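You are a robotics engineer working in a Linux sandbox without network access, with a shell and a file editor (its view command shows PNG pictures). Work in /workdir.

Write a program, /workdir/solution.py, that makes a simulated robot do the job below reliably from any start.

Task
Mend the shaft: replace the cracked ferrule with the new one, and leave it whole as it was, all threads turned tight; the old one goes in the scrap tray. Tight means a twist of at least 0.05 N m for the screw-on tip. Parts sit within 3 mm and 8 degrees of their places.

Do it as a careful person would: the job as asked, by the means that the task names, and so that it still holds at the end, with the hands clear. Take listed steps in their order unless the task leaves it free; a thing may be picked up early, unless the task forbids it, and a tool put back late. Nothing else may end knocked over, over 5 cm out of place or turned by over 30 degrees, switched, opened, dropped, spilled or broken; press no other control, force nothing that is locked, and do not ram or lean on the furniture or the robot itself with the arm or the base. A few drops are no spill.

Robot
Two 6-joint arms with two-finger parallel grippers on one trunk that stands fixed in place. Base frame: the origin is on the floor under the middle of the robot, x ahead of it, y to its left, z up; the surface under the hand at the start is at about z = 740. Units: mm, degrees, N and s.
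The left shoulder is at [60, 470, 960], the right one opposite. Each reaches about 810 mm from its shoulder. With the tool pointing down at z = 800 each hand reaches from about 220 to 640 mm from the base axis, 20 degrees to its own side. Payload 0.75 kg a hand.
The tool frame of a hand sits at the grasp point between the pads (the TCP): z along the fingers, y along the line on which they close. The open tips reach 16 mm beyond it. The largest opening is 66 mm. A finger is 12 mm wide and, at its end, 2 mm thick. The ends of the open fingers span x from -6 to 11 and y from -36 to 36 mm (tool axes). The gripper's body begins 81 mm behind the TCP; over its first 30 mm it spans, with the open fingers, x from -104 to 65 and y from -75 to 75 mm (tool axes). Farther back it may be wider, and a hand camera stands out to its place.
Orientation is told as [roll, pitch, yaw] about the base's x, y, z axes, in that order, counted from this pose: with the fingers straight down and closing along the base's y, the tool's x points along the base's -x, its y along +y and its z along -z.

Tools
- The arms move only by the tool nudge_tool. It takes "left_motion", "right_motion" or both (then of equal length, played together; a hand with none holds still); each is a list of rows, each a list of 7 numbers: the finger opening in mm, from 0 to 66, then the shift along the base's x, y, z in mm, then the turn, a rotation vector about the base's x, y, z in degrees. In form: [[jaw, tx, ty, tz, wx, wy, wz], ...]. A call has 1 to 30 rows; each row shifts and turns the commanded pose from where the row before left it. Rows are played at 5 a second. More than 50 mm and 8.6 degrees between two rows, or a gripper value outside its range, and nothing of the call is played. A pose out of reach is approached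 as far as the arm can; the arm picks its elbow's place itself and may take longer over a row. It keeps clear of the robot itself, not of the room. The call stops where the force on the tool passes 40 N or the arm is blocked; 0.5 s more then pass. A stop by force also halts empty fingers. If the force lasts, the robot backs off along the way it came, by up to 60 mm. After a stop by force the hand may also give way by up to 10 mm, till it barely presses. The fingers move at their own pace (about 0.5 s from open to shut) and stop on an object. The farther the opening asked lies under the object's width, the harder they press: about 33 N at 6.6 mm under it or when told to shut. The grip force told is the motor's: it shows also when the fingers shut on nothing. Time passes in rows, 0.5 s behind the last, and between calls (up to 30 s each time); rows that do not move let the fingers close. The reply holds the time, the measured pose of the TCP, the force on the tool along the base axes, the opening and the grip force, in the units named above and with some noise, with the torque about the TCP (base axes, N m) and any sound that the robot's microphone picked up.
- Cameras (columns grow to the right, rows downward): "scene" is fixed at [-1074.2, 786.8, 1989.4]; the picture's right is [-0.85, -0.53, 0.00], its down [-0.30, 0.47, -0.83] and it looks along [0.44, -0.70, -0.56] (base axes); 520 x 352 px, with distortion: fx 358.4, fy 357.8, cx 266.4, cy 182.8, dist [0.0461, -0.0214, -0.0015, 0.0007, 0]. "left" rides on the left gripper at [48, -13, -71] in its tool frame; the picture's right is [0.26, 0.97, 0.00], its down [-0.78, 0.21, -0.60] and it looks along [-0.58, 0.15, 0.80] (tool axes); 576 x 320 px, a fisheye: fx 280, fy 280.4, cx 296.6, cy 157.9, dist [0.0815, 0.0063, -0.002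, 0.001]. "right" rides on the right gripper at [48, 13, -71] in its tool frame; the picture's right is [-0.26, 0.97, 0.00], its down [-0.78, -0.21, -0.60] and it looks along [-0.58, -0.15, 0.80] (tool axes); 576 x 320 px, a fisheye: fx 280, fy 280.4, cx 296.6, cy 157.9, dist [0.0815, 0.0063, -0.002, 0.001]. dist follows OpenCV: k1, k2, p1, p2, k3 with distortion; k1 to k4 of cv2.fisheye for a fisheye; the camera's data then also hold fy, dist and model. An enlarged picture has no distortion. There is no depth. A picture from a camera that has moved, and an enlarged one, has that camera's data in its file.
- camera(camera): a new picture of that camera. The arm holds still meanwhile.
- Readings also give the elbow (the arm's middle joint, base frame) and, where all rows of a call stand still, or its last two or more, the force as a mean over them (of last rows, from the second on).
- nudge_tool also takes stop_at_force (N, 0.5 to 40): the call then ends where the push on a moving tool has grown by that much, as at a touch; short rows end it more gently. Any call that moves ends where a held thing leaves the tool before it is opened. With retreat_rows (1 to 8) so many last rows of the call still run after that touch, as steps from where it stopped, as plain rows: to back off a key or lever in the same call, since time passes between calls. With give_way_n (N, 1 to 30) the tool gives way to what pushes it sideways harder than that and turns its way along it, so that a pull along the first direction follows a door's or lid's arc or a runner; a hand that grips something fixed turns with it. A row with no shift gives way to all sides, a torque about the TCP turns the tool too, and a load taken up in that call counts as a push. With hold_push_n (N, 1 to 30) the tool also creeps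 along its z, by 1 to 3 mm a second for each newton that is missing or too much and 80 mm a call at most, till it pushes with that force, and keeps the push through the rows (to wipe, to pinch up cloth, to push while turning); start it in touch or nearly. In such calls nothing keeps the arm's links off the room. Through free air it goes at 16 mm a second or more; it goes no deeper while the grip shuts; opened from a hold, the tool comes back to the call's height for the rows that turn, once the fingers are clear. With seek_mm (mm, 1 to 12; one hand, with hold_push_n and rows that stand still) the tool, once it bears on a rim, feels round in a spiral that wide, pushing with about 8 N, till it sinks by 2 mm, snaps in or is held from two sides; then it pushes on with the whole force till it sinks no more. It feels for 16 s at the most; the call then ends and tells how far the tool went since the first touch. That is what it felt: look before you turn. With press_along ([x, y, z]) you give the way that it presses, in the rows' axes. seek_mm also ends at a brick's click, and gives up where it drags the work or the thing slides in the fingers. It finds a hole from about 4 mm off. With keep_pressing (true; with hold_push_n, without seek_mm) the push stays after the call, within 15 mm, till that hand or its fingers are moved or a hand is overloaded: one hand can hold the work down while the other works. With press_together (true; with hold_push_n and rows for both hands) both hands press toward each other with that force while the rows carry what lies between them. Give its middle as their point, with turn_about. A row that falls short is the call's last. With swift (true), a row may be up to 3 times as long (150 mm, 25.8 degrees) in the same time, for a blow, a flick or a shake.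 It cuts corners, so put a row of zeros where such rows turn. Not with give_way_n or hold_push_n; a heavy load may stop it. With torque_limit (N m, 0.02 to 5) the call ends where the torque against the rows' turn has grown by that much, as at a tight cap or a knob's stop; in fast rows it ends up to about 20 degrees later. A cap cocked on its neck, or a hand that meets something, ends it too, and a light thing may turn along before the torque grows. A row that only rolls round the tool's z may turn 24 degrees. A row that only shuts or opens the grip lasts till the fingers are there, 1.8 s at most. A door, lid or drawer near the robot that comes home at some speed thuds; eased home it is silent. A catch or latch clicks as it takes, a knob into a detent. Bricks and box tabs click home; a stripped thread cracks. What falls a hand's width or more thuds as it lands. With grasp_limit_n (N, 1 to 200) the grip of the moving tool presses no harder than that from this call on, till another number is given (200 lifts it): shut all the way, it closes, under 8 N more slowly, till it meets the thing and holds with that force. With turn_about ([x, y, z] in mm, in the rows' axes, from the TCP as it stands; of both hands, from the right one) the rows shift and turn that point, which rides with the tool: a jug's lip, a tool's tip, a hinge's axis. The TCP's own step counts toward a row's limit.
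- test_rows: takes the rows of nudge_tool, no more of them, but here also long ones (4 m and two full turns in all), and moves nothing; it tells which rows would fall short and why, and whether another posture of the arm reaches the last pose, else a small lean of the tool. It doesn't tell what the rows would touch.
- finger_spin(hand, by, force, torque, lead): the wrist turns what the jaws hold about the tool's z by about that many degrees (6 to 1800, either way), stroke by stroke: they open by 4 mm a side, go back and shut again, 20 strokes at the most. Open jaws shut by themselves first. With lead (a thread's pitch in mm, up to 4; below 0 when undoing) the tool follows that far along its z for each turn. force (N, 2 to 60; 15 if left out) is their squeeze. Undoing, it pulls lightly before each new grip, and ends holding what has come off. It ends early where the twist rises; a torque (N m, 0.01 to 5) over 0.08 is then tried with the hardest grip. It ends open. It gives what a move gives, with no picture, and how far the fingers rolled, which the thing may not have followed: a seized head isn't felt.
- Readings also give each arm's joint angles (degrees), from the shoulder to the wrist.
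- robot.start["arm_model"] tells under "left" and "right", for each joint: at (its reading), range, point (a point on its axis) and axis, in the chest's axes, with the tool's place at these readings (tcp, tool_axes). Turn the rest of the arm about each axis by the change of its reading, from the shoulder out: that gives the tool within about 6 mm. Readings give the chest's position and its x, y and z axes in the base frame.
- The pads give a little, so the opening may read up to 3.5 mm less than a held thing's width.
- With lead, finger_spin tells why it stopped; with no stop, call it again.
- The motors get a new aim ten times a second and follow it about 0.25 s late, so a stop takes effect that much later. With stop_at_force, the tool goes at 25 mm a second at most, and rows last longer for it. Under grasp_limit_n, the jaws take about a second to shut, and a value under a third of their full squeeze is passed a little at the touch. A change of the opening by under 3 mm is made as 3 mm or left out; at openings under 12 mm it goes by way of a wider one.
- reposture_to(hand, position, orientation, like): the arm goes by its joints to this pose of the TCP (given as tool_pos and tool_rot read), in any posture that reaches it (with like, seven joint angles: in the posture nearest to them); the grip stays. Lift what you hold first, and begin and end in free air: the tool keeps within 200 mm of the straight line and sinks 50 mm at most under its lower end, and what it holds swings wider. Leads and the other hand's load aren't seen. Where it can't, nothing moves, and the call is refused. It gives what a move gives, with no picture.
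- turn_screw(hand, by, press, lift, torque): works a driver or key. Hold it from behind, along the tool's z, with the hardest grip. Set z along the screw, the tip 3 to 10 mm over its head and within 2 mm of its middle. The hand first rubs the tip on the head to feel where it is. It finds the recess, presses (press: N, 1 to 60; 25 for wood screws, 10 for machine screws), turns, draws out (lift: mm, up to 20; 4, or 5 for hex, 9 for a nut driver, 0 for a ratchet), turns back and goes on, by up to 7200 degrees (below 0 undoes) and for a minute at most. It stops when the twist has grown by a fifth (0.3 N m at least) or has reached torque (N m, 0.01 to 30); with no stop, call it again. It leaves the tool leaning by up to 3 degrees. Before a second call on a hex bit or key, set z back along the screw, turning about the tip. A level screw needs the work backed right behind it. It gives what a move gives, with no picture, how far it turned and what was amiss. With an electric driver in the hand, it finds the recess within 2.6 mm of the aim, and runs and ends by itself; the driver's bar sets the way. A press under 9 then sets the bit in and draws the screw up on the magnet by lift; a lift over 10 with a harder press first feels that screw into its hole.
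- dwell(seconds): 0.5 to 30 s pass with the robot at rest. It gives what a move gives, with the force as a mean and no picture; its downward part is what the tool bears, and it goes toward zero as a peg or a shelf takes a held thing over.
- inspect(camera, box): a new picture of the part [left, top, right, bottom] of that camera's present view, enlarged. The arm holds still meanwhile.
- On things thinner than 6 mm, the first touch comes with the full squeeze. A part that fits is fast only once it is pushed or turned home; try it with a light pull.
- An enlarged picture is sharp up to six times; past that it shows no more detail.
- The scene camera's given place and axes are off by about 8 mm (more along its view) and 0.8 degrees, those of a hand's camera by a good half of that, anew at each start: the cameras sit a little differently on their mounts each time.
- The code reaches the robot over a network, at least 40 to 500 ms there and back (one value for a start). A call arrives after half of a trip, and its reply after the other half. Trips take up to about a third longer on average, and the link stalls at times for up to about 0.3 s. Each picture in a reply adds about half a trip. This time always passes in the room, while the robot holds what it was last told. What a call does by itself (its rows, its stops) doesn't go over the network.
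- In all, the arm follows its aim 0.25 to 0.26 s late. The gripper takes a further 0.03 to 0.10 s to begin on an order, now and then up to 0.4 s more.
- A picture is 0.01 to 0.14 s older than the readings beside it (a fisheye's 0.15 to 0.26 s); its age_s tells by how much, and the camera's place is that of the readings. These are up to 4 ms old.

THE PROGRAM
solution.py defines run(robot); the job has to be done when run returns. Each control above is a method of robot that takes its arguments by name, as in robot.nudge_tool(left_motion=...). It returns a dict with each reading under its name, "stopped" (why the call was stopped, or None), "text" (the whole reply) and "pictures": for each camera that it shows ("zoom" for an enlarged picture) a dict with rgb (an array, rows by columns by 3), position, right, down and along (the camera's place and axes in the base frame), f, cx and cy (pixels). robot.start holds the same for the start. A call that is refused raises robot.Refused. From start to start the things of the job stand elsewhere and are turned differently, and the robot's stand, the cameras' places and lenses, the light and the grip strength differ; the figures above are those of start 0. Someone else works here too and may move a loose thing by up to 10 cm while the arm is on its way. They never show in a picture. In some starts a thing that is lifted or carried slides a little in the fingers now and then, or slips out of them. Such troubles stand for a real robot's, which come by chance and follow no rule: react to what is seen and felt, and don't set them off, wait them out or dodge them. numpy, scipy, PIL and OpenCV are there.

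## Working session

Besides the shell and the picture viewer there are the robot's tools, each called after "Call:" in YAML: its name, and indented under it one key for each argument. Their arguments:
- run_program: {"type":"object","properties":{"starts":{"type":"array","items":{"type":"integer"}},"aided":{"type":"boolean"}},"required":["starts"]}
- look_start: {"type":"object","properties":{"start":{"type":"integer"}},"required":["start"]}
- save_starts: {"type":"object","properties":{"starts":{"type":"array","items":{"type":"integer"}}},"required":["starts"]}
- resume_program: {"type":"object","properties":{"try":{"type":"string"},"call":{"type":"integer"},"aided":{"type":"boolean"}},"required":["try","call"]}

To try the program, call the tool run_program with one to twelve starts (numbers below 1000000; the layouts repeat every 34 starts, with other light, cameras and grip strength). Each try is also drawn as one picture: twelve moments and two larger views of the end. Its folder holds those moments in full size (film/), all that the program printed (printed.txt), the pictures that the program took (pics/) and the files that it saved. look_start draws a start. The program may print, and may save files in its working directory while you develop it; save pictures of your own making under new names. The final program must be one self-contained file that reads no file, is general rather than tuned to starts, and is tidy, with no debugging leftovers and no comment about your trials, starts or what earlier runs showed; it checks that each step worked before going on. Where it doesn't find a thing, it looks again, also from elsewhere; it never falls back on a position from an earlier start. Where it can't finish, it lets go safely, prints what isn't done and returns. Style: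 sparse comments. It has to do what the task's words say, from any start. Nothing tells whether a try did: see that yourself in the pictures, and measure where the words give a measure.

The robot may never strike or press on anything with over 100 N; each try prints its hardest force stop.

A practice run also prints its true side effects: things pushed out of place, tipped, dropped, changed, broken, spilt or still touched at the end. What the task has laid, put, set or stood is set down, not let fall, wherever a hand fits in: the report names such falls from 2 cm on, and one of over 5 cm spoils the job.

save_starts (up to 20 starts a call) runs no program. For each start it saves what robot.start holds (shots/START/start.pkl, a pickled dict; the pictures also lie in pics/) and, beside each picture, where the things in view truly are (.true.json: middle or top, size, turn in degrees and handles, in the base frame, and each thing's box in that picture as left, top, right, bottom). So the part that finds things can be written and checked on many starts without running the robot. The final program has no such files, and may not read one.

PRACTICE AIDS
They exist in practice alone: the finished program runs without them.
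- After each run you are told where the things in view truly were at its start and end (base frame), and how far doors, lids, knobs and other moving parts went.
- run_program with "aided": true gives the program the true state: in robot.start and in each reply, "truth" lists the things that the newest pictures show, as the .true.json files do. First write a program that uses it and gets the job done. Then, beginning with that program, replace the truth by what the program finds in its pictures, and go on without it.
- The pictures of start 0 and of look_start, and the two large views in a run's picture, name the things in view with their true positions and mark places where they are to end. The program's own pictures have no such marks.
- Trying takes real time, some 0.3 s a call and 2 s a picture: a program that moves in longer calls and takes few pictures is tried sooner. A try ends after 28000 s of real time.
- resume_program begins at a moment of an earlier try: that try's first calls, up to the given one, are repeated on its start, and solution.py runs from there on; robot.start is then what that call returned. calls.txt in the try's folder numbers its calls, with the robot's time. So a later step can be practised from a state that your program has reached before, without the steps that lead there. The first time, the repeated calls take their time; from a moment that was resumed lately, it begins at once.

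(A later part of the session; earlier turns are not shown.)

```bash
cd /workdir && grep -n "self.aim = \|\.aim\b" src/*.py dev/dbg.py; cat src/10_math.py src/27_parts.py dev/dbg.py dev/exp6.py dev/mk.sh dev/lg.sh dev/ed.py
```

```text
src/30_arm.py:92:        pose = self.chain(self.aim(self.joints))[0]
src/30_arm.py:124:        self.aim = aims[-1]
src/30_arm.py:130:        self.play([self.aim(start, ways[0]), *map(self.aim, path, ways)] + [None] * rest, **options)
src/40_job.py:424:            aim = arm.aim(arm.joints_for(raised(arm.pose, rise)))
"""Replace the cracked ferrule of a cue shaft that stands in a clamp block.

All poses are 4x4 matrices in mm; angles are in degrees. The arms read some
millimetres and degrees off, so each hand is calibrated on its own fingertips
and on the clamp block, and every grip and fit is steered by its camera.
"""
import cv2
import numpy as np
from scipy.optimize import least_squares
from scipy.spatial.transform import Rotation

TABLE = 740.0
RADIUS = 6.5
FINGERTIP = 16.0
BLOCK = (47.6, 74.1, 26.5)
TRAY = (110.0, 90.0, 24.0)
TRAY_FLOOR = 4.0
STUD_TOP = 114.0
PITCH = 0.8
LEAFLET_WIDTH = 420.0

# Hues, as redness and blueness against the green mat.
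MAT, STEEL, WHITE, WOOD = (-0.04, -0.03), (0.15, 0.17), (0.18, 0.12), (0.27, -0.08)
BRASS, BLUE = (0.29, -0.26), (-0.22, 0.41)

UP = np.array([0.0, 0.0, 1.0])
DOWNWARD = np.diag([-1.0, 1.0, -1.0])


class Trouble(Exception):
    """A step that could not be done."""


# ---------------------------------------------------------------- geometry

def norm(v):
    return float(np.linalg.norm(v))


def unit(v):
    return v / np.maximum(np.linalg.norm(v, axis=-1, keepdims=True), 1e-9)


def wrap(angle):
    return (angle + 180.0) % 360.0 - 180.0


def bearing(v):
    return float(np.degrees(np.arctan2(v[1], v[0])))


def turn(vector):
    return cv2.Rodrigues(np.radians(np.asarray(vector, float)))[0]


def turn_vector(matrix):
    return np.degrees(cv2.Rodrigues(np.ascontiguousarray(matrix))[0].ravel())


def frame(position=(0, 0, 0), axes=None):
    pose = np.eye(4)
    pose[:3, 3] = position
    if axes is not None:
        pose[:3, :3] = axes
    return pose


def twist(x):
    return frame(x[:3], turn(x[3:6]))


def untwist(pose):
    return np.r_[pose[:3, 3], turn_vector(pose[:3, :3])]


def inverse(pose):
    return frame(-pose[:3, :3].T @ pose[:3, 3], pose[:3, :3].T)


def carry(pose, points):
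    return np.asarray(points, float) @ pose[:3, :3].T + pose[:3, 3]


def raised(pose, height):
    return frame((0, 0, height)) @ pose


def blend(a, b, share):
    swing = turn_vector(b[:3, :3] @ a[:3, :3].T)
    return frame(a[:3, 3] + share * (b[:3, 3] - a[:3, 3]), turn(share * swing) @ a[:3, :3])


def attitude(yaw, lean):
    """Tool axes with the fingers leaning from straight down toward the bearing yaw."""
    return turn((0, 0, yaw)) @ turn((0, -lean, 0)) @ DOWNWARD


def height_of(tool):
    """The fingertips' height over the table."""
    return float(carry(tool, (0, 0, FINGERTIP))[2] - TABLE)


def yaw_of(tool):
    return wrap(bearing(tool[:, 1]) - 90)


def lean_of(held):
    """The lean of the tool at which a thing with this pose in it stands upright."""
    return float(np.degrees(np.arctan2(-held[0, 2], -held[2, 2])))


def tilt_of(pose):
    return float(np.degrees(np.arccos(np.clip(pose[2, 2], -1, 1))))


# ---------------------------------------------------------------- parts

class Part:
    """A loose part of the shaft. Its frame lies at its middle, with z along its axis."""

    def __init__(self, name, seat, height, bore, hue):
        self.name, self.seat, self.half, self.bore, self.hue = name, seat, height / 2, bore, hue
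        self.domed = hue == BLUE
        self.cracked = "cracked" in name
        self.pose, self.mounted = None, False

    def edges(self, eye):
        toward, end = bearing(eye), 1 if eye[2] > 0 else -1
        aslant = norm(eye[:2]) / norm(eye)
        radius = RADIUS + 0.035  # outlines show a little wide
        rims = (0.3 - self.half, self.half - (1.8 if self.domed else 0.3))
        far, near = rims[::end]
        dome_shows = self.domed and end > 0
        bevel = 0.0 if dome_shows else 0.15
        edges = [arc(UP * near, radius, toward + 180, 90, 26),
                 arc(UP * (near + end * bevel), radius - bevel, toward, 80, 16)]
        if aslant < 0.96 and not dome_shows:
            edges.append(arc(UP * end * (self.half - 0.6), self.bore, toward + 180, 180 if aslant < 0.75 else 110, 20))
        if aslant > 0.12:
            edges += [flanks(eye, radius, *rims, int(2 + 2.2 * self.half * aslant)),
                      arc(UP * far, radius, toward, 70, 18)]
            if self.domed:
                edges.append(arc(UP * 0.65, radius, toward, 70, 14))
        return np.vstack(edges)

    def edges_on_stud(self, eye):
        return self.edges(eye) if self.domed else unhidden(self.edges(eye), eye, 2.7, 0, 30)

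    def outline(self, pose, margin=0.0):
        return carry(pose, np.vstack([arc(UP * end * (self.half + margin), RADIUS + margin, 0, 180, 12)[:, :3]
                                      for end in (-1, 1)]))

    def depth(self, axes):
        """How far its lowest point lies under its middle."""
        return self.half * abs(axes[2, 2]) + RADIUS * norm(axes[:2, 2])

    def foot(self):
        return self.pose[2, 3] - self.depth(self.pose) - TABLE

    def rests(self):
        """The ways in which it can stand or lie."""
        lying = [turn(UP * yaw) @ turn((0, 90, 0)) for yaw in range(0, 360 if self.domed else 180, 12)]
        return [np.eye(3)] + [turn((0, 180, 0))] * self.domed + lying

    def looks(self, shot, pose, mat):
        """The tones of its coloured part, and the share of its length over which a crack shows."""
        eye = carry(inverse(pose), shot.eye[:3, 3])
        side = np.stack([arc(UP * z, RADIUS, bearing(eye), 68, 61)[:, :3] for z in np.linspace(-0.7, 0.7, 15) * self.half])
        face = arc(UP * np.sign(eye[2]) * (self.half - self.domed), 5.5, 0, 180, 30)[None, :, :3]
        side, face = (tones_of(shot.colours(shot.pixels(carry(pose, points))), mat) for points in (side, face))
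        dips = cv2.morphologyEx(side[..., 2], cv2.MORPH_BLACKHAT, np.ones((1, 11), np.uint8))
        facing = unit(eye)[2] if self.domed else abs(unit(eye)[2])
        return np.median(face if facing > 0.6 else side[10:14, 15:-15], (0, 1)), float((dips.max(1) > 0.2).mean())

    def has_colour(self, shot, pose, mat):
        tones = self.looks(shot, pose, mat)[0]
        return self.hue == min((BLUE, BRASS, WHITE, MAT, WOOD), key=lambda hue: norm(tones[:2] - hue))

    def is_like(self, shot, pose, mat):
        cracked = self.hue == WHITE and self.looks(shot, pose, mat)[1] > 0.4
        return self.has_colour(shot, pose, mat) and cracked == self.cracked

    def find(self, shot, guesses, reach):
        """Fits, as (support, pose), within reach mm of poses guessed on the bench; the best first."""
        back = inverse(shot.eye)
        scale = shot.focal[0] / norm(carry(back, guesses[0][:3, 3]))
        fits = []
        for slid in search_edges(shot, self.edges, [back @ guess for guess in guesses], reach * scale,
                                 keep=min(2 * len(guesses), 6), shrink=int(np.clip(scale / 2.5, 1, 4))):
            slid = shot.eye @ slid
            axes = levelled(slid[:3, :3])
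            leeway = (6, 6, 6, 0.05 if abs(axes[2, 2]) > 0.5 else 8, 0.05, 0.05)
            seen, support = fit_edges(shot, self.edges, back @ frame(slid[:3, 3], axes), leeway)
            pose = shot.eye @ seen
            fits.append((support, frame(pose[:3, 3], levelled(pose[:3, :3]))))
        return sorted(fits, key=lambda fit: -fit[0])


def levelled(axes):
    """The nearest way of standing or lying."""
    tilt = 90 * round(tilt_of(axes) / 90)
    return turn(UP * bearing(axes[:, 2]) * (tilt == 90)) @ turn((0, tilt, 0))




# ---- development hooks
import pickle as _pk, sys as _sys, traceback as _tb, time as _time
np.set_printoptions(precision=2,suppress=True,linewidth=200)
_N=[0]; _SHOTS=[]; _LOG=[]; _R=[None]; _D=[0]
def log(*a): _LOG.append(' '*_D[0]+' '.join(str(np.round(x,2)) if isinstance(x,(float,np.floating)) else str(x) for x in a))
def draw(shot,items,tag):
    im=np.ascontiguousarray(shot.rgb[...,::-1]).astype(np.uint8)
    for (model,pose),c in zip(items,[(0,0,255),(0,255,255),(255,0,255)]):
        _,px,_=on_picture(shot,model,pose)
        for u in px[shot.shows(px)]: cv2.circle(im,tuple(int(v) for v in u*16),14,c,-1,16,4)
    cv2.imwrite('v%03d_%s.jpg'%(_R[0].n,tag),im)
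def extra(r):
    return ' | '.join(l for l in r['text'].split('\n') if not l.startswith(('left_','right_','chest','time_s','left joints','right joints','truth')))[:200]
class Spy:
    def __init__(s,r): s._r=r; s.start=r.start; s.Refused=r.Refused; s.truth={t['name']:t for t in r.start.get('truth',[])}; s.n=0; s.fresh=set()
    def __getattr__(s,k):
        f=getattr(s._r,k)
        def g(**kw):
            r=f(**kw); s.n+=1
            if r.get('truth'): s.fresh={t['name'] for t in r['truth']}
            for t in r.get('truth') or []: s.truth[t['name']]=t
            return r
        return g
_NAMES={'tip':'screw-on tip','collar':'brass collar'}
def true_of(job,part):
    n=_NAMES.get(part.name,part.name); t=_R[0].truth.get(n)
    if t is None or not hasattr(job,'_S'): return None
    return carry(job.bench.block,np.array(t['centre'])-(*job._S,TABLE)),t['tilt'],t['yaw'],n in _R[0].fresh
def versus(job,part,pose):
    t=true_of(job,part)
    return '' if t is None or pose is None else 'ERR %s tilt %s yaw %s%s'%(pose[:3,3]-t[0],t[1],t[2],'' if t[3] else ' stale')
_J=[None]
def hook(cls,name,after=None,before=None):
    f=getattr(cls,name)
    def g(self,*a,**k):
        if before: before(self,*a,**k)
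        _D[0]+=bool(before)
        try: r=f(self,*a,**k)
        finally: _D[0]-=bool(before)
        if after: after(self,r,*a,**k)
        return r
    setattr(cls,name,g)
def _note(a,r,reply):
    j=_J[0]; s=a.side
    if j is None: return
    o=j.bench.block[:3,3] if j.bench.block is not None else 0
    log('#%d %.0fs'%(_R[0].n,reply['time_s']),s[0],carry(a.pose,(0,0,16))-o,'y%.0f l%.1f'%(wrap(bearing(a.pose[:,1])-90),lean_of(inverse(a.pose))),'F',a.force,'M',reply[s+'_moment'],'g',a.gap,reply[s+'_grasp_force'],extra(reply))
hook(Arm,'note',_note)
hook(Arm,'_shot',lambda a,r,picture:_SHOTS.append(dict(n=_R[0].n,picture={k:v for k,v in picture.items() if k!='rgb'},joints=a.joints,gap=a.gap,side=a.side,mount=a.mount,errors=a.errors.copy(),held=a.held,load=a.load and a.load.name,block=_J[0].bench.block,truth=dict(_R[0].truth))))
hook(Arm,'find_mount',lambda a,r:log('MOUNT',r,untwist(a.mount)))
def _fb(j,r,block,wide=False):
    t=frame(110*UP); log('BLOCK #%d'%_R[0].n,'wide'*wide,r[2],untwist(inverse(block@t)@j.arm.eye@r[1]@t))
    if r[2]<.7: draw(r[0],[(lambda e:block_edges(e,j.level()),r[1])],'block')
hook(Job,'fit_block',_fb)
_F=[]
_fe=fit_edges
def fit_edges(shot,model,*a,**k):
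    r=_fe(shot,model,*a,**k)
    if not _F or _F[0][0] is not shot or _F[0][1]!=model: _F.clear()
    _F.append((shot,model,*r)); return r
def _best(tag):
    b=max(_F,key=lambda f:f[3]); draw(b[0],[(b[1],b[2])],tag); return b[3]
def _looks(p):
    b=max(_F,key=lambda f:f[3]); t,c=p.looks(b[0],b[0].eye@b[2],_J[0].bench.mat); return 'hue %s crack %.2f'%(t,c)
hook(Part,'find',lambda p,r,shot,g,reach:log('FIND #%d'%_R[0].n,p.name,_best('find'),r[0][1][:3,3],'tilt',tilt_of(r[0][1]),_looks(p),versus(_J[0],p,r[0][1])))
hook(Job,'see_held',lambda j,r:log('HELD #%d'%_R[0].n,_best('held'),j.arm.held[:3,3],lean_of(j.arm.held),'tilt',tilt_of(j.arm.pose@j.arm.held),versus(j,j.arm.load,j.arm.pose@j.arm.held)))
hook(Arm,'resistance',lambda a,r,n:log('RESIST',n,'%.3f'%r))
hook(Job,'map_bench',lambda j,r,*a:log('MAP tray',None if j.bench.tray is None else (j.bench.tray[:2,3],versus(j,Part('scrap tray',0,0,0,0),j.bench.tray),round(bearing(j.bench.tray[:,0]))),j.bench.leaflet and j.bench.leaflet[0][:2,3]))
hook(Job,'see_on_shaft',lambda j,r,part,*a:log('LIFT #%d'%_R[0].n,part.name,r,'sup',_best('lift'),_looks(part),versus(j,part,raised(j.bench.seat(part),r or 0))))
hook(Job,'hold',lambda j,r,part:log('HOLD',j.arm.held[:3,3],lean_of(j.arm.held)))
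def _fmt(v): return v.name if isinstance(v,Part) else v.side if isinstance(v,Arm) else v[:3,3] if isinstance(v,np.ndarray) and v.shape==(4,4) else '..' if isinstance(v,list) else v
for _n,_f in list(vars(Job).items()):
    if callable(_f) and _n not in('__init__','rise','go','level','fit_block','see_block','see_held','see_on_shaft','unmask','close_in','let_go','work','attempt','hold','view_of','use','shut','stroke'):
        hook(Job,_n,lambda j,r,*a,_n=_n,**k:r is None or log('<',_n,_fmt(r)),lambda j,*a,_n=_n,**k:log('>',_n,*map(_fmt,a)))
def _init(j,r,robot):
    _J[0]=j
    if 'cracked ferrule' in robot.truth: j._S=robot.truth['cracked ferrule']['centre'][:2]
hook(Job,'__init__',_init)
def _fs(j,r):
    if 'cracked ferrule' in _R[0].truth: j._S=_R[0].truth['cracked ferrule']['centre'][:2]
    log('STANCE',j.stance,j.bench.block[:3,3],bearing(j.bench.block[:,0]),j.arm.errors)
hook(Job,'find_shaft',_fs)
_ti=Trouble.__init__
def _trouble(s,*a): log('TROUBLE',*a); print('#%d'%_R[0].n,'trouble:',*a); _ti(s,*a)
Trouble.__init__=_trouble
_run=run
def run(robot):
    _R[0]=Spy(robot); t=_time.process_time()
    try: _run(_R[0])
    except Exception: log(_tb.format_exc()); print(_tb.format_exc()[-300:])
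    finally:
        print('calls',_R[0].n,'sim',max(a.reply['time_s'] for a in _J[0].arms),'cpu',round(_time.process_time()-t))
        open('log.txt','w').write('\n'.join(_LOG)+'\n'); _pk.dump(_SHOTS,open('shots.pkl','wb'))
_work=Job.work
def work(self):
    _work(self); print('JOB DONE at',_R[0].n)
    arm, tip = self.arm, self.tip
    lean, first, last = self.stance
    self.reach_on_shaft(tip,last,lean); self.stroke(-20); out=[('open',round(arm.resistance(8),3))]; self.swing_back(last)
    for force in (14,200):
        self.shut(tip,force); self.stroke(-30); out.append((arm.reply[arm.side+'_grasp_force'],extra(arm.reply),round(arm.resistance(8),3)))
        out.append((round(self.swing_back(last),2),_R[0].truth['screw-on tip']['yaw']))
    print(out); self.rise()
Job.work=work
#!/bin/bash
cd /workdir; cat src/*.py dev/dbg.py $1 > solution.py; python3 -m py_compile solution.py
#!/bin/bash
# lg.sh run from to : log between call numbers
awk -v a=$2 -v b=$3 '{ if (match($0,/^ *#[0-9]+/)) { n=substr($0,RSTART,RLENGTH); gsub(/[ #]/,"",n); n+=0 } if (n>=a && n<=b) print }' /workdir/runs/$1/log.txt | sed 's/, dtype=float32//; s/array//; s/  */ /g; s/\[ /[/g; s/ \]/]/g' | cut -c1-200
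def sub(p,*pairs):
    p='/workdir/'+p; s=open(p).read()
    for a,b in zip(pairs[::2],pairs[1::2]):
        assert s.count(a)==1,(p,a,s.count(a)); s=s.replace(a,b)
    open(p,'w').write(s)
def between(p,a,b,new):
    p='/workdir/'+p; s=open(p).read(); i=s.index(a); j=s.index(b,i) if b else len(s); open(p,'w').write(s[:i]+new+s[j:])
```

```bash
cd /workdir && cat src/20_vision.py src/25_bench.py
```

```text
# ---------------------------------------------------------------- pictures

class Shot:
    """A hand camera's picture and the pose of the eye that took it."""

    def __init__(self, picture, eye):
        self.rgb = np.asarray(picture["rgb"])[..., :3].astype(np.float32)
        self.smooth = cv2.GaussianBlur(self.rgb, (0, 0), 1.0)
        self.focal = np.array([picture["f"], picture.get("fy", picture["f"])])
        self.centre = np.array([picture["cx"], picture["cy"]])
        self.bend = np.array(picture["dist"]) if picture.get("model") == "fisheye" else None
        self.size = np.array(self.rgb.shape[1::-1])
        self.clear = np.ones(self.rgb.shape[:2], np.uint8)
        self.eye = eye

    def _bent(self, angle):
        return angle * (1 + sum(k * angle ** (2 * i + 2) for i, k in enumerate(self.bend[:4])))

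    def project(self, points):
        flat, depth = points[..., :2], points[..., 2:]
        if self.bend is None:
            return flat / np.maximum(depth, 1.0) * self.focal + self.centre
        spread = np.maximum(np.linalg.norm(flat, axis=-1, keepdims=True), 1e-9)
        return flat / spread * self._bent(np.arctan2(spread, depth)) * self.focal + self.centre

    def ray(self, pixels):
        flat = (np.asarray(pixels, float) - self.centre) / self.focal
        if self.bend is None:
            return unit(np.concatenate([flat, np.ones_like(flat[..., :1])], -1))
        angles = np.linspace(0, 1.5, 300)
        angle = np.interp(np.linalg.norm(flat, axis=-1, keepdims=True), self._bent(angles), angles)
        return np.concatenate([unit(flat) * np.sin(angle), np.cos(angle)], -1)

    def shows(self, pixels):
        inside = ((pixels > 2) & (pixels < self.size - 3)).all(-1)
        at = np.clip(pixels, 0, self.size - 1).astype(int)
        return inside & (self.clear[at[..., 1], at[..., 0]] > 0)

    def colours(self, pixels):
        grid = np.asarray(pixels, np.float32)
        rows = grid.reshape(-1, grid.shape[-2], 2)
        found = cv2.remap(self.smooth, rows, None, cv2.INTER_LINEAR, borderMode=cv2.BORDER_REPLICATE)
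        return found.reshape(*grid.shape[:-1], 3)

    def pixels(self, points):
        return self.project(carry(inverse(self.eye), points))

    def mat_colour(self):
        red, green, blue = np.moveaxis(self.smooth, 2, 0)
        greens = self.smooth[(green ** 2 > 1.22 * red * blue) & (green > np.maximum(red, 45)) & (green > blue)]
        return np.median(greens, 0) if len(greens) > 3000 else None

    def cover(self, points, margin):
        outline = cv2.convexHull(np.clip(self.pixels(points), -9000, 9000).astype(np.int32))
        cv2.fillConvexPoly(self.clear, outline, 0)
        cv2.polylines(self.clear, [outline], True, 0, 2 * margin + 1)


# A model maps the eye's place in the thing's frame to its visible edges: rows of point and tangent.

def line(a, b, count):
    points = np.linspace(a, b, count + 2)[1:-1]
    return np.c_[points, np.tile(unit(np.subtract(b, a, dtype=float)), (count, 1))]


def arc(centre, radius, middle, half, count):
    angle = np.radians(middle + np.linspace(-half, half, count, endpoint=half < 180))
    cos, sin, zero = np.cos(angle), np.sin(angle), np.zeros(count)
    return np.c_[np.c_[cos, sin, zero] * radius + centre, -sin, cos, zero]


def flanks(eye, radius, low, high, count):
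    spread = np.degrees(np.arccos(min(1.0, radius / max(norm(eye[:2]), 1e-6))))
    feet = arc((0, 0, 0), radius, bearing(eye), spread, 2)[:, :3]
    return np.vstack([line(foot + low * UP, foot + high * UP, count) for foot in feet])


def unhidden(edges, eye, radius, low, high):
    """The edges that an upright cylinder on the z axis does not hide."""
    start = edges[:, :3]
    way = eye - start
    square = (way[:, :2] ** 2).sum(1)
    middle = -(start[:, :2] * way[:, :2]).sum(1) / square
    spare = middle ** 2 - ((start[:, :2] ** 2).sum(1) - radius ** 2) / square
    half = np.sqrt(np.maximum(spare, 0))
    ends = start[:, 2] + np.clip([middle - half, middle + half], 0, 1) * way[:, 2]
    hidden = (spare > 0) & (middle + half > 0) & (ends.max(0) > low) & (ends.min(0) < high)
    return edges[~hidden]


def finger_edges(gap):
    edges = []
    for side in (-1, 1):
        near = np.array([8.64, side * gap / 2, FINGERTIP])
        far = np.array([-1.2, side * (gap / 2 - 0.15), FINGERTIP - 0.5])
        outer = near + (0, side * 1.78, -0.45)
        edges += [line(near, far, 20), line(near, outer, 4),
                  line(far, far + 22 * np.array([-0.358, side * 0.1, -1]), 20),
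                  line(outer, outer + 18 * np.array([0.222, side * 0.4, -1]), 20)]
    return np.vstack(edges)


def finger_hulls(gap):
    """Convex pieces of the two fingers, each given by cross-sections: z, then the ranges of x and y."""
    pieces = [[(16, -1.2, 8.7, -0.1, 1.8), (-32, -18.5, 19.8, 1.0, 22)],
              [(-30, -18, 20, 1.0, 22), (-42, -23, 28, 1.5, 25), (-54, -25, 30, 2, 26), (-62, -23, 26, 2, 26)],
              [(-60, -21, 22, 2, 26), (-81, -21, 22, 2, 26)]]
    return [np.array([(x, side * (gap / 2 + y), z) for z, *span in piece for x in span[:2] for y in span[2:]])
            for piece in pieces for side in (-1, 1)]


def block_edges(eye, level):
    """The clamp block and the shaft, built up to this level; the frame lies on the table under the shaft."""
    toward = bearing(eye)
    corners = np.array([[23.8, 37.05, 24.95], [23.8, -37.05, 24.95],
                        [-23.8, -37.05, 24.95], [-23.8, 37.05, 24.95]])
    flat = [arc((x, y, 26.25), 3.5, 0, 180, 18) for x in (-15, 15) for y in (-29.05, 29.05)]
    for a, b in zip(corners, np.roll(corners, 1, 0)):
        if (eye - a)[:2] @ (a + b)[:2] < 0:
            flat.append(line(a, b, 24))
    edges = [unhidden(np.vstack(flat), eye, RADIUS + 0.8, 25, 120), flanks(eye, 6.53, 38, 79, 16),
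             arc((0, 0, 25.8), 10.95, toward, 80, 30), arc((0, 0, 28.95), 6.6, toward, 65, 14)]
    edges += [arc(UP * seam, RADIUS, toward, 65, 14) for seam in (80, 100, 108) if seam <= level]
    if level > 80:
        edges.append(flanks(eye, RADIUS, 81, min(level, 108) - 1, 12))
    else:
        edges.append(flanks(eye, 4.0, 88, 98, 6))
    if level < STUD_TOP:
        edges.append(flanks(eye, 2.5, max(level, 102), 112, 6))
    return np.vstack(edges)


def on_picture(shot, model, pose):
    edges = model(inverse(pose)[:3, 3])
    points = edges[:, :3]
    pixels = shot.project(carry(pose, points))
    along = unit(shot.project(carry(pose, points + 0.05 * edges[:, 3:])) - pixels)
    return points, pixels, along[:, ::-1] * (-1, 1)


def edge_peaks(shot, pixels, normals, reach):
    """Offsets along the normals, and the strength of the colour edge at each (0 where none)."""
    steps = np.arange(-reach - 2, reach + 2.1, 0.5)
    across = pixels[:, None] + steps[None, :, None] * normals[:, None]
    sideways = (normals[:, ::-1] * (-1.5, 1.5))[:, None]
    before, middle, after = (shot.colours(across + k * sideways) for k in (-1, 0, 1))
    slope = np.linalg.norm(np.gradient(before + middle + after, axis=1), axis=2) / 1.5
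    skew = np.linalg.norm(after - before, axis=2) / 3
    left, peak, right = slope[:, :-4], slope[:, 2:-2], slope[:, 4:]
    is_peak = (peak >= slope[:, 1:-3]) & (peak > slope[:, 3:-1]) & (peak > 1.6) & (skew[:, 2:-2] < 0.5 * peak)
    shift = np.clip(0.5 * (left - right) / np.minimum(left - 2 * peak + right, -1e-6), -0.5, 0.5)
    return steps[2:-2] + shift, np.where(is_peak, peak, 0.0)


def fit_edges(shot, model, pose, leeway, reaches=(10, 6, 3, 2), anchor=None):
    """Refine a thing's pose in the camera; gives it and the share of its edges that were found.

    leeway is how far the pose may be from anchor, along and about the thing's own axes.
    """
    anchor = pose if anchor is None else anchor
    stiffness = 1.0 / np.square(leeway)
    support = 0.0
    for reach in reaches:
        points, pixels, normals = on_picture(shot, model, pose)
        seen = shot.shows(pixels)
        if seen.sum() < 16:
            return pose, 0.0
        points, pixels, normals = points[seen], pixels[seen], normals[seen]
        offsets, strength = edge_peaks(shot, pixels, normals, reach)
        slopes = np.stack([((shot.project(carry(pose @ twist(step), points)) - pixels) * normals).sum(1)
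                           for step in 0.02 * np.eye(6)], 1) / 0.02
        drift = untwist(inverse(anchor) @ pose)
        merit = strength / (strength + 4.0)
        rows, change = np.arange(len(points)), np.zeros(6)
        for width in np.geomspace(reach, max(0.7, reach / 4), 6):
            misses = offsets - (slopes @ change)[:, None]
            weights = merit / (1 + (misses / width) ** 2) ** 2
            best = weights.argmax(1)
            weighted = slopes.T * weights[rows, best] / max(1.0, width)
            change = np.linalg.solve(weighted @ slopes + np.diag(stiffness),
                                     weighted @ offsets[rows, best] - stiffness * drift)
        pose = pose @ twist(change)
        support = float(((abs(offsets - (slopes @ change)[:, None]) < 1.2) & (strength > 0)).any(1).mean())
    return pose, support


def search_edges(shot, model, poses, reach, keep=1, shrink=3):
    """Slide each guessed pose over the picture by up to reach pixels; gives the best few, moved there."""
    small = cv2.resize(shot.rgb, None, fx=1 / shrink, fy=1 / shrink, interpolation=cv2.INTER_AREA)
    down, right = np.gradient(cv2.GaussianBlur(small, (0, 0), 0.7), axis=(0, 1))
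    field = ((right + 1j * down) ** 2).sum(2)
    field *= cv2.resize(shot.clear, small.shape[1::-1], interpolation=cv2.INTER_NEAREST) / (abs(field) + 40)
    span = int(reach / shrink) + 1
    side = 2 * span + 1
    field = np.pad(field, side).astype(np.complex64)
    found = []
    for pose in poses:
        _, pixels, normals = on_picture(shot, model, pose)
        corners = np.round((pixels + 0.5) / shrink - 0.5).astype(int) + side - span
        total = np.zeros((side, side), np.float32)
        for (u, v), normal in zip(corners, ((normals @ (1, -1j)) ** 2).astype(np.complex64)):
            if 0 <= u <= field.shape[1] - side and 0 <= v <= field.shape[0] - side:
                total += (field[v:v + side, u:u + side] * normal).real
        for _ in range(keep):
            v, u = np.unravel_index(total.argmax(), total.shape)
            middle = pixels.mean(0)
            old, new = shot.ray(middle), shot.ray(middle + shrink * (np.array([u, v]) - span))
            found.append((total[v, u] / len(pixels), frame(axes=turn(np.degrees(np.cross(old, new)))) @ pose))
            total[max(v - 3, 0):v + 4, max(u - 3, 0):u + 4] = -1e9
    return [pose for _, pose in sorted(found, key=lambda item: -item[0])[:keep]]


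# ---------------------------------------------------------------- the bench from above

CELL = 1.5
GRID = np.dstack(np.mgrid[170:720:CELL, -420:520:CELL])


def plane(height):
    return np.dstack([GRID, np.full(GRID.shape[:2], TABLE + height)])


def tones_of(colours, mat):
    """Redness, blueness and lightness against the mat's colour."""
    red, green, blue = np.moveaxis(np.log((colours + 4) / (mat + 4)), -1, 0)
    return np.stack([red - green, blue - green, green], -1).astype(np.float32)


def likeness(tones, hue, width):
    return np.exp(-(np.square(tones[..., :2] - np.float32(hue)).sum(-1) / width ** 2) ** 2)


def disc(outer, inner=-1.0):
    span = np.arange(-int(outer / CELL), int(outer / CELL) + 1) * CELL
    radius = np.hypot(*np.meshgrid(span, span))
    return ((radius <= outer) & (radius > inner)).astype(np.uint8)


def peaks(score, count, apart):
    """The best cells of a map, as (score, index)."""
    score, found = score.copy(), []
    for _ in range(count):
        cell = np.unravel_index(score.argmax(), score.shape)
        found.append((float(score[cell]), cell))
        score[np.linalg.norm(GRID - GRID[cell], axis=2) < apart] = -np.inf
    return found


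class TopView:
    """Pictures laid onto a level plane over the table."""

    def __init__(self, shots, height):
        cells = plane(height)
        self.layers = []
        for shot in shots:
            mat, pixels = shot.mat_colour(), shot.pixels(cells)
            weight = shot.shows(pixels) * (300 / np.linalg.norm(cells - shot.eye[:3, 3], axis=2)) ** 6
            tones = tones_of(shot.colours(pixels), 128 if mat is None else mat)
            self.layers.append((tones, weight * (mat is not None)))
        self.weight = sum(weight for _, weight in self.layers) + 1e-12
        self.seen = (self.weight > 1e-6).astype(np.float32)
        self.tones = sum(tones * (weight / self.weight)[..., None] for tones, weight in self.layers).astype(np.float32)
        self.mat = self.seen * likeness(self.tones, MAT, 0.15)
        self.grey = self.seen * likeness(self.tones, (0.18, 0.14), 0.12)

    def rectangle(self, inside, size):
        """For each cell, how well a rectangle of this kind, lying on the mat, fits there, and its yaw."""
        span = np.arange(-56, 57) * CELL
        offsets = np.dstack(np.meshgrid(span, span, indexing="ij"))
        yaws, scores = np.arange(-90, 90, 7.5), []
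        for yaw in yaws:
            outside = (abs(offsets @ turn(UP * yaw)[:2, :2]) - np.divide(size, 2)).max(2)
            score = 1.0
            for layer, kernel in ((inside, outside < 0), (self.mat, (outside > 2) & (outside < 12))):
                kernel = kernel / kernel.sum()
                score = score * cv2.filter2D(layer, -1, kernel) / np.maximum(cv2.filter2D(self.seen, -1, kernel), 0.8)
            scores.append(score)
        return np.max(scores, 0), yaws[np.argmax(scores, 0)]

    def tray(self):
        steel = self.seen * likeness(self.tones, STEEL, 0.11) * (self.tones[..., 2] < 0.33)
        score, yaw = self.rectangle(steel, TRAY[:2])
        (best, cell), = peaks(score, 1, 0)
        return best, frame((*GRID[cell], TABLE), turn(UP * yaw[cell]))

    def leaflet(self):
        """The middle of the leaflet's foot, x pointing behind it, and how far it may reach to each side."""
        paper = self.grey * (self.tones[..., 2] > 0.1) > 0.4
        behind = cv2.filter2D(self.mat, -1, np.ones((45, 1)) / 45, anchor=(0, 0))
        foot = GRID[np.roll(paper, -2, 0) & np.roll(self.mat > 0.5, 2, 0) & (behind < 0.12)]
        best = foot[:0]
        for yaw in np.arange(-45, 45.1, 1.0):
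            local = foot @ turn(UP * yaw)[:2, :2]
            counts = np.convolve(np.histogram(local[:, 0], np.arange(0, 900))[0], np.ones(7), "same")
            if counts.max() > len(best):
                best, axes = local[abs(local[:, 0] - counts.argmax() - 0.5) <= 3.5], turn(UP * yaw)
        if len(best) < 280:
            return None
        low, high = np.percentile(best[:, 1], (1, 99))
        middle = axes @ (np.median(best[:, 0]), (low + high) / 2, TABLE)
        return frame(middle, axes), max(LEAFLET_WIDTH - (high - low) / 2, LEAFLET_WIDTH / 2)

    def room(self):
        """Each cell's distance from anything that is not bare mat."""
        bare = (cv2.GaussianBlur(self.mat, (0, 0), 1.5) > 0.6).astype(np.uint8)
        return cv2.distanceTransform(np.pad(bare, 1), cv2.DIST_L2, 5)[1:-1, 1:-1] * CELL

    def bounds(self):
        """The cells within the mat's outline."""
        inside = np.zeros(GRID.shape[:2], np.uint8)
        return cv2.fillConvexPoly(inside, cv2.convexHull(np.argwhere(self.room().T > 6).astype(np.int32)), 1)

    def specks(self, hue):
        """How much each cell looks like a small thing of this hue."""
        total = 0.0
        for tones, weight in self.layers:
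            scaled = np.clip(tones * (250, 250, 70) + 128, 0, 255).astype(np.uint8)
            odd = np.linalg.norm(scaled.astype(np.float32) - cv2.medianBlur(scaled, 25), axis=2)
            odd = cv2.GaussianBlur(np.minimum(odd, 50) * (weight > 0), (0, 0), 2.0)
            ring = disc(20, 16)
            lone = odd - 0.3 * cv2.dilate(odd, ring) - 0.7 * cv2.filter2D(odd, -1, ring / ring.sum())
            alike = cv2.GaussianBlur(likeness(tones, hue, 0.14 + 0.4 * norm(np.subtract(hue, WHITE))), (0, 0), 2.0)
            total = total + cv2.dilate(np.maximum(lone, 0) * (0.2 + alike), disc(4)) * weight / self.weight
        return total


def sight_shaft(shot):
    """The likeliest place of a grey block with a blue tip over it, as (score, pose)."""
    low, high = TopView([shot], 25), TopView([shot], 118)
    score, yaw = low.rectangle(low.grey, BLOCK[:2])
    blue = (high.tones[..., 1] - high.tones[..., 0] > 0.25) * high.seen
    blue = cv2.dilate(cv2.blur(blue, (6, 6)), disc(15))
    (best, cell), = peaks(score * (0.4 + 0.6 * blue), 1, 0)
    return best, frame((*GRID[cell], TABLE), turn(UP * yaw[cell]))
```

```bash
cd /workdir && sed -i '/self.aim = aims\[-1\]/d' src/30_arm.py && dev/mk.sh dev/exp6.py
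```

```text
(no output)
```

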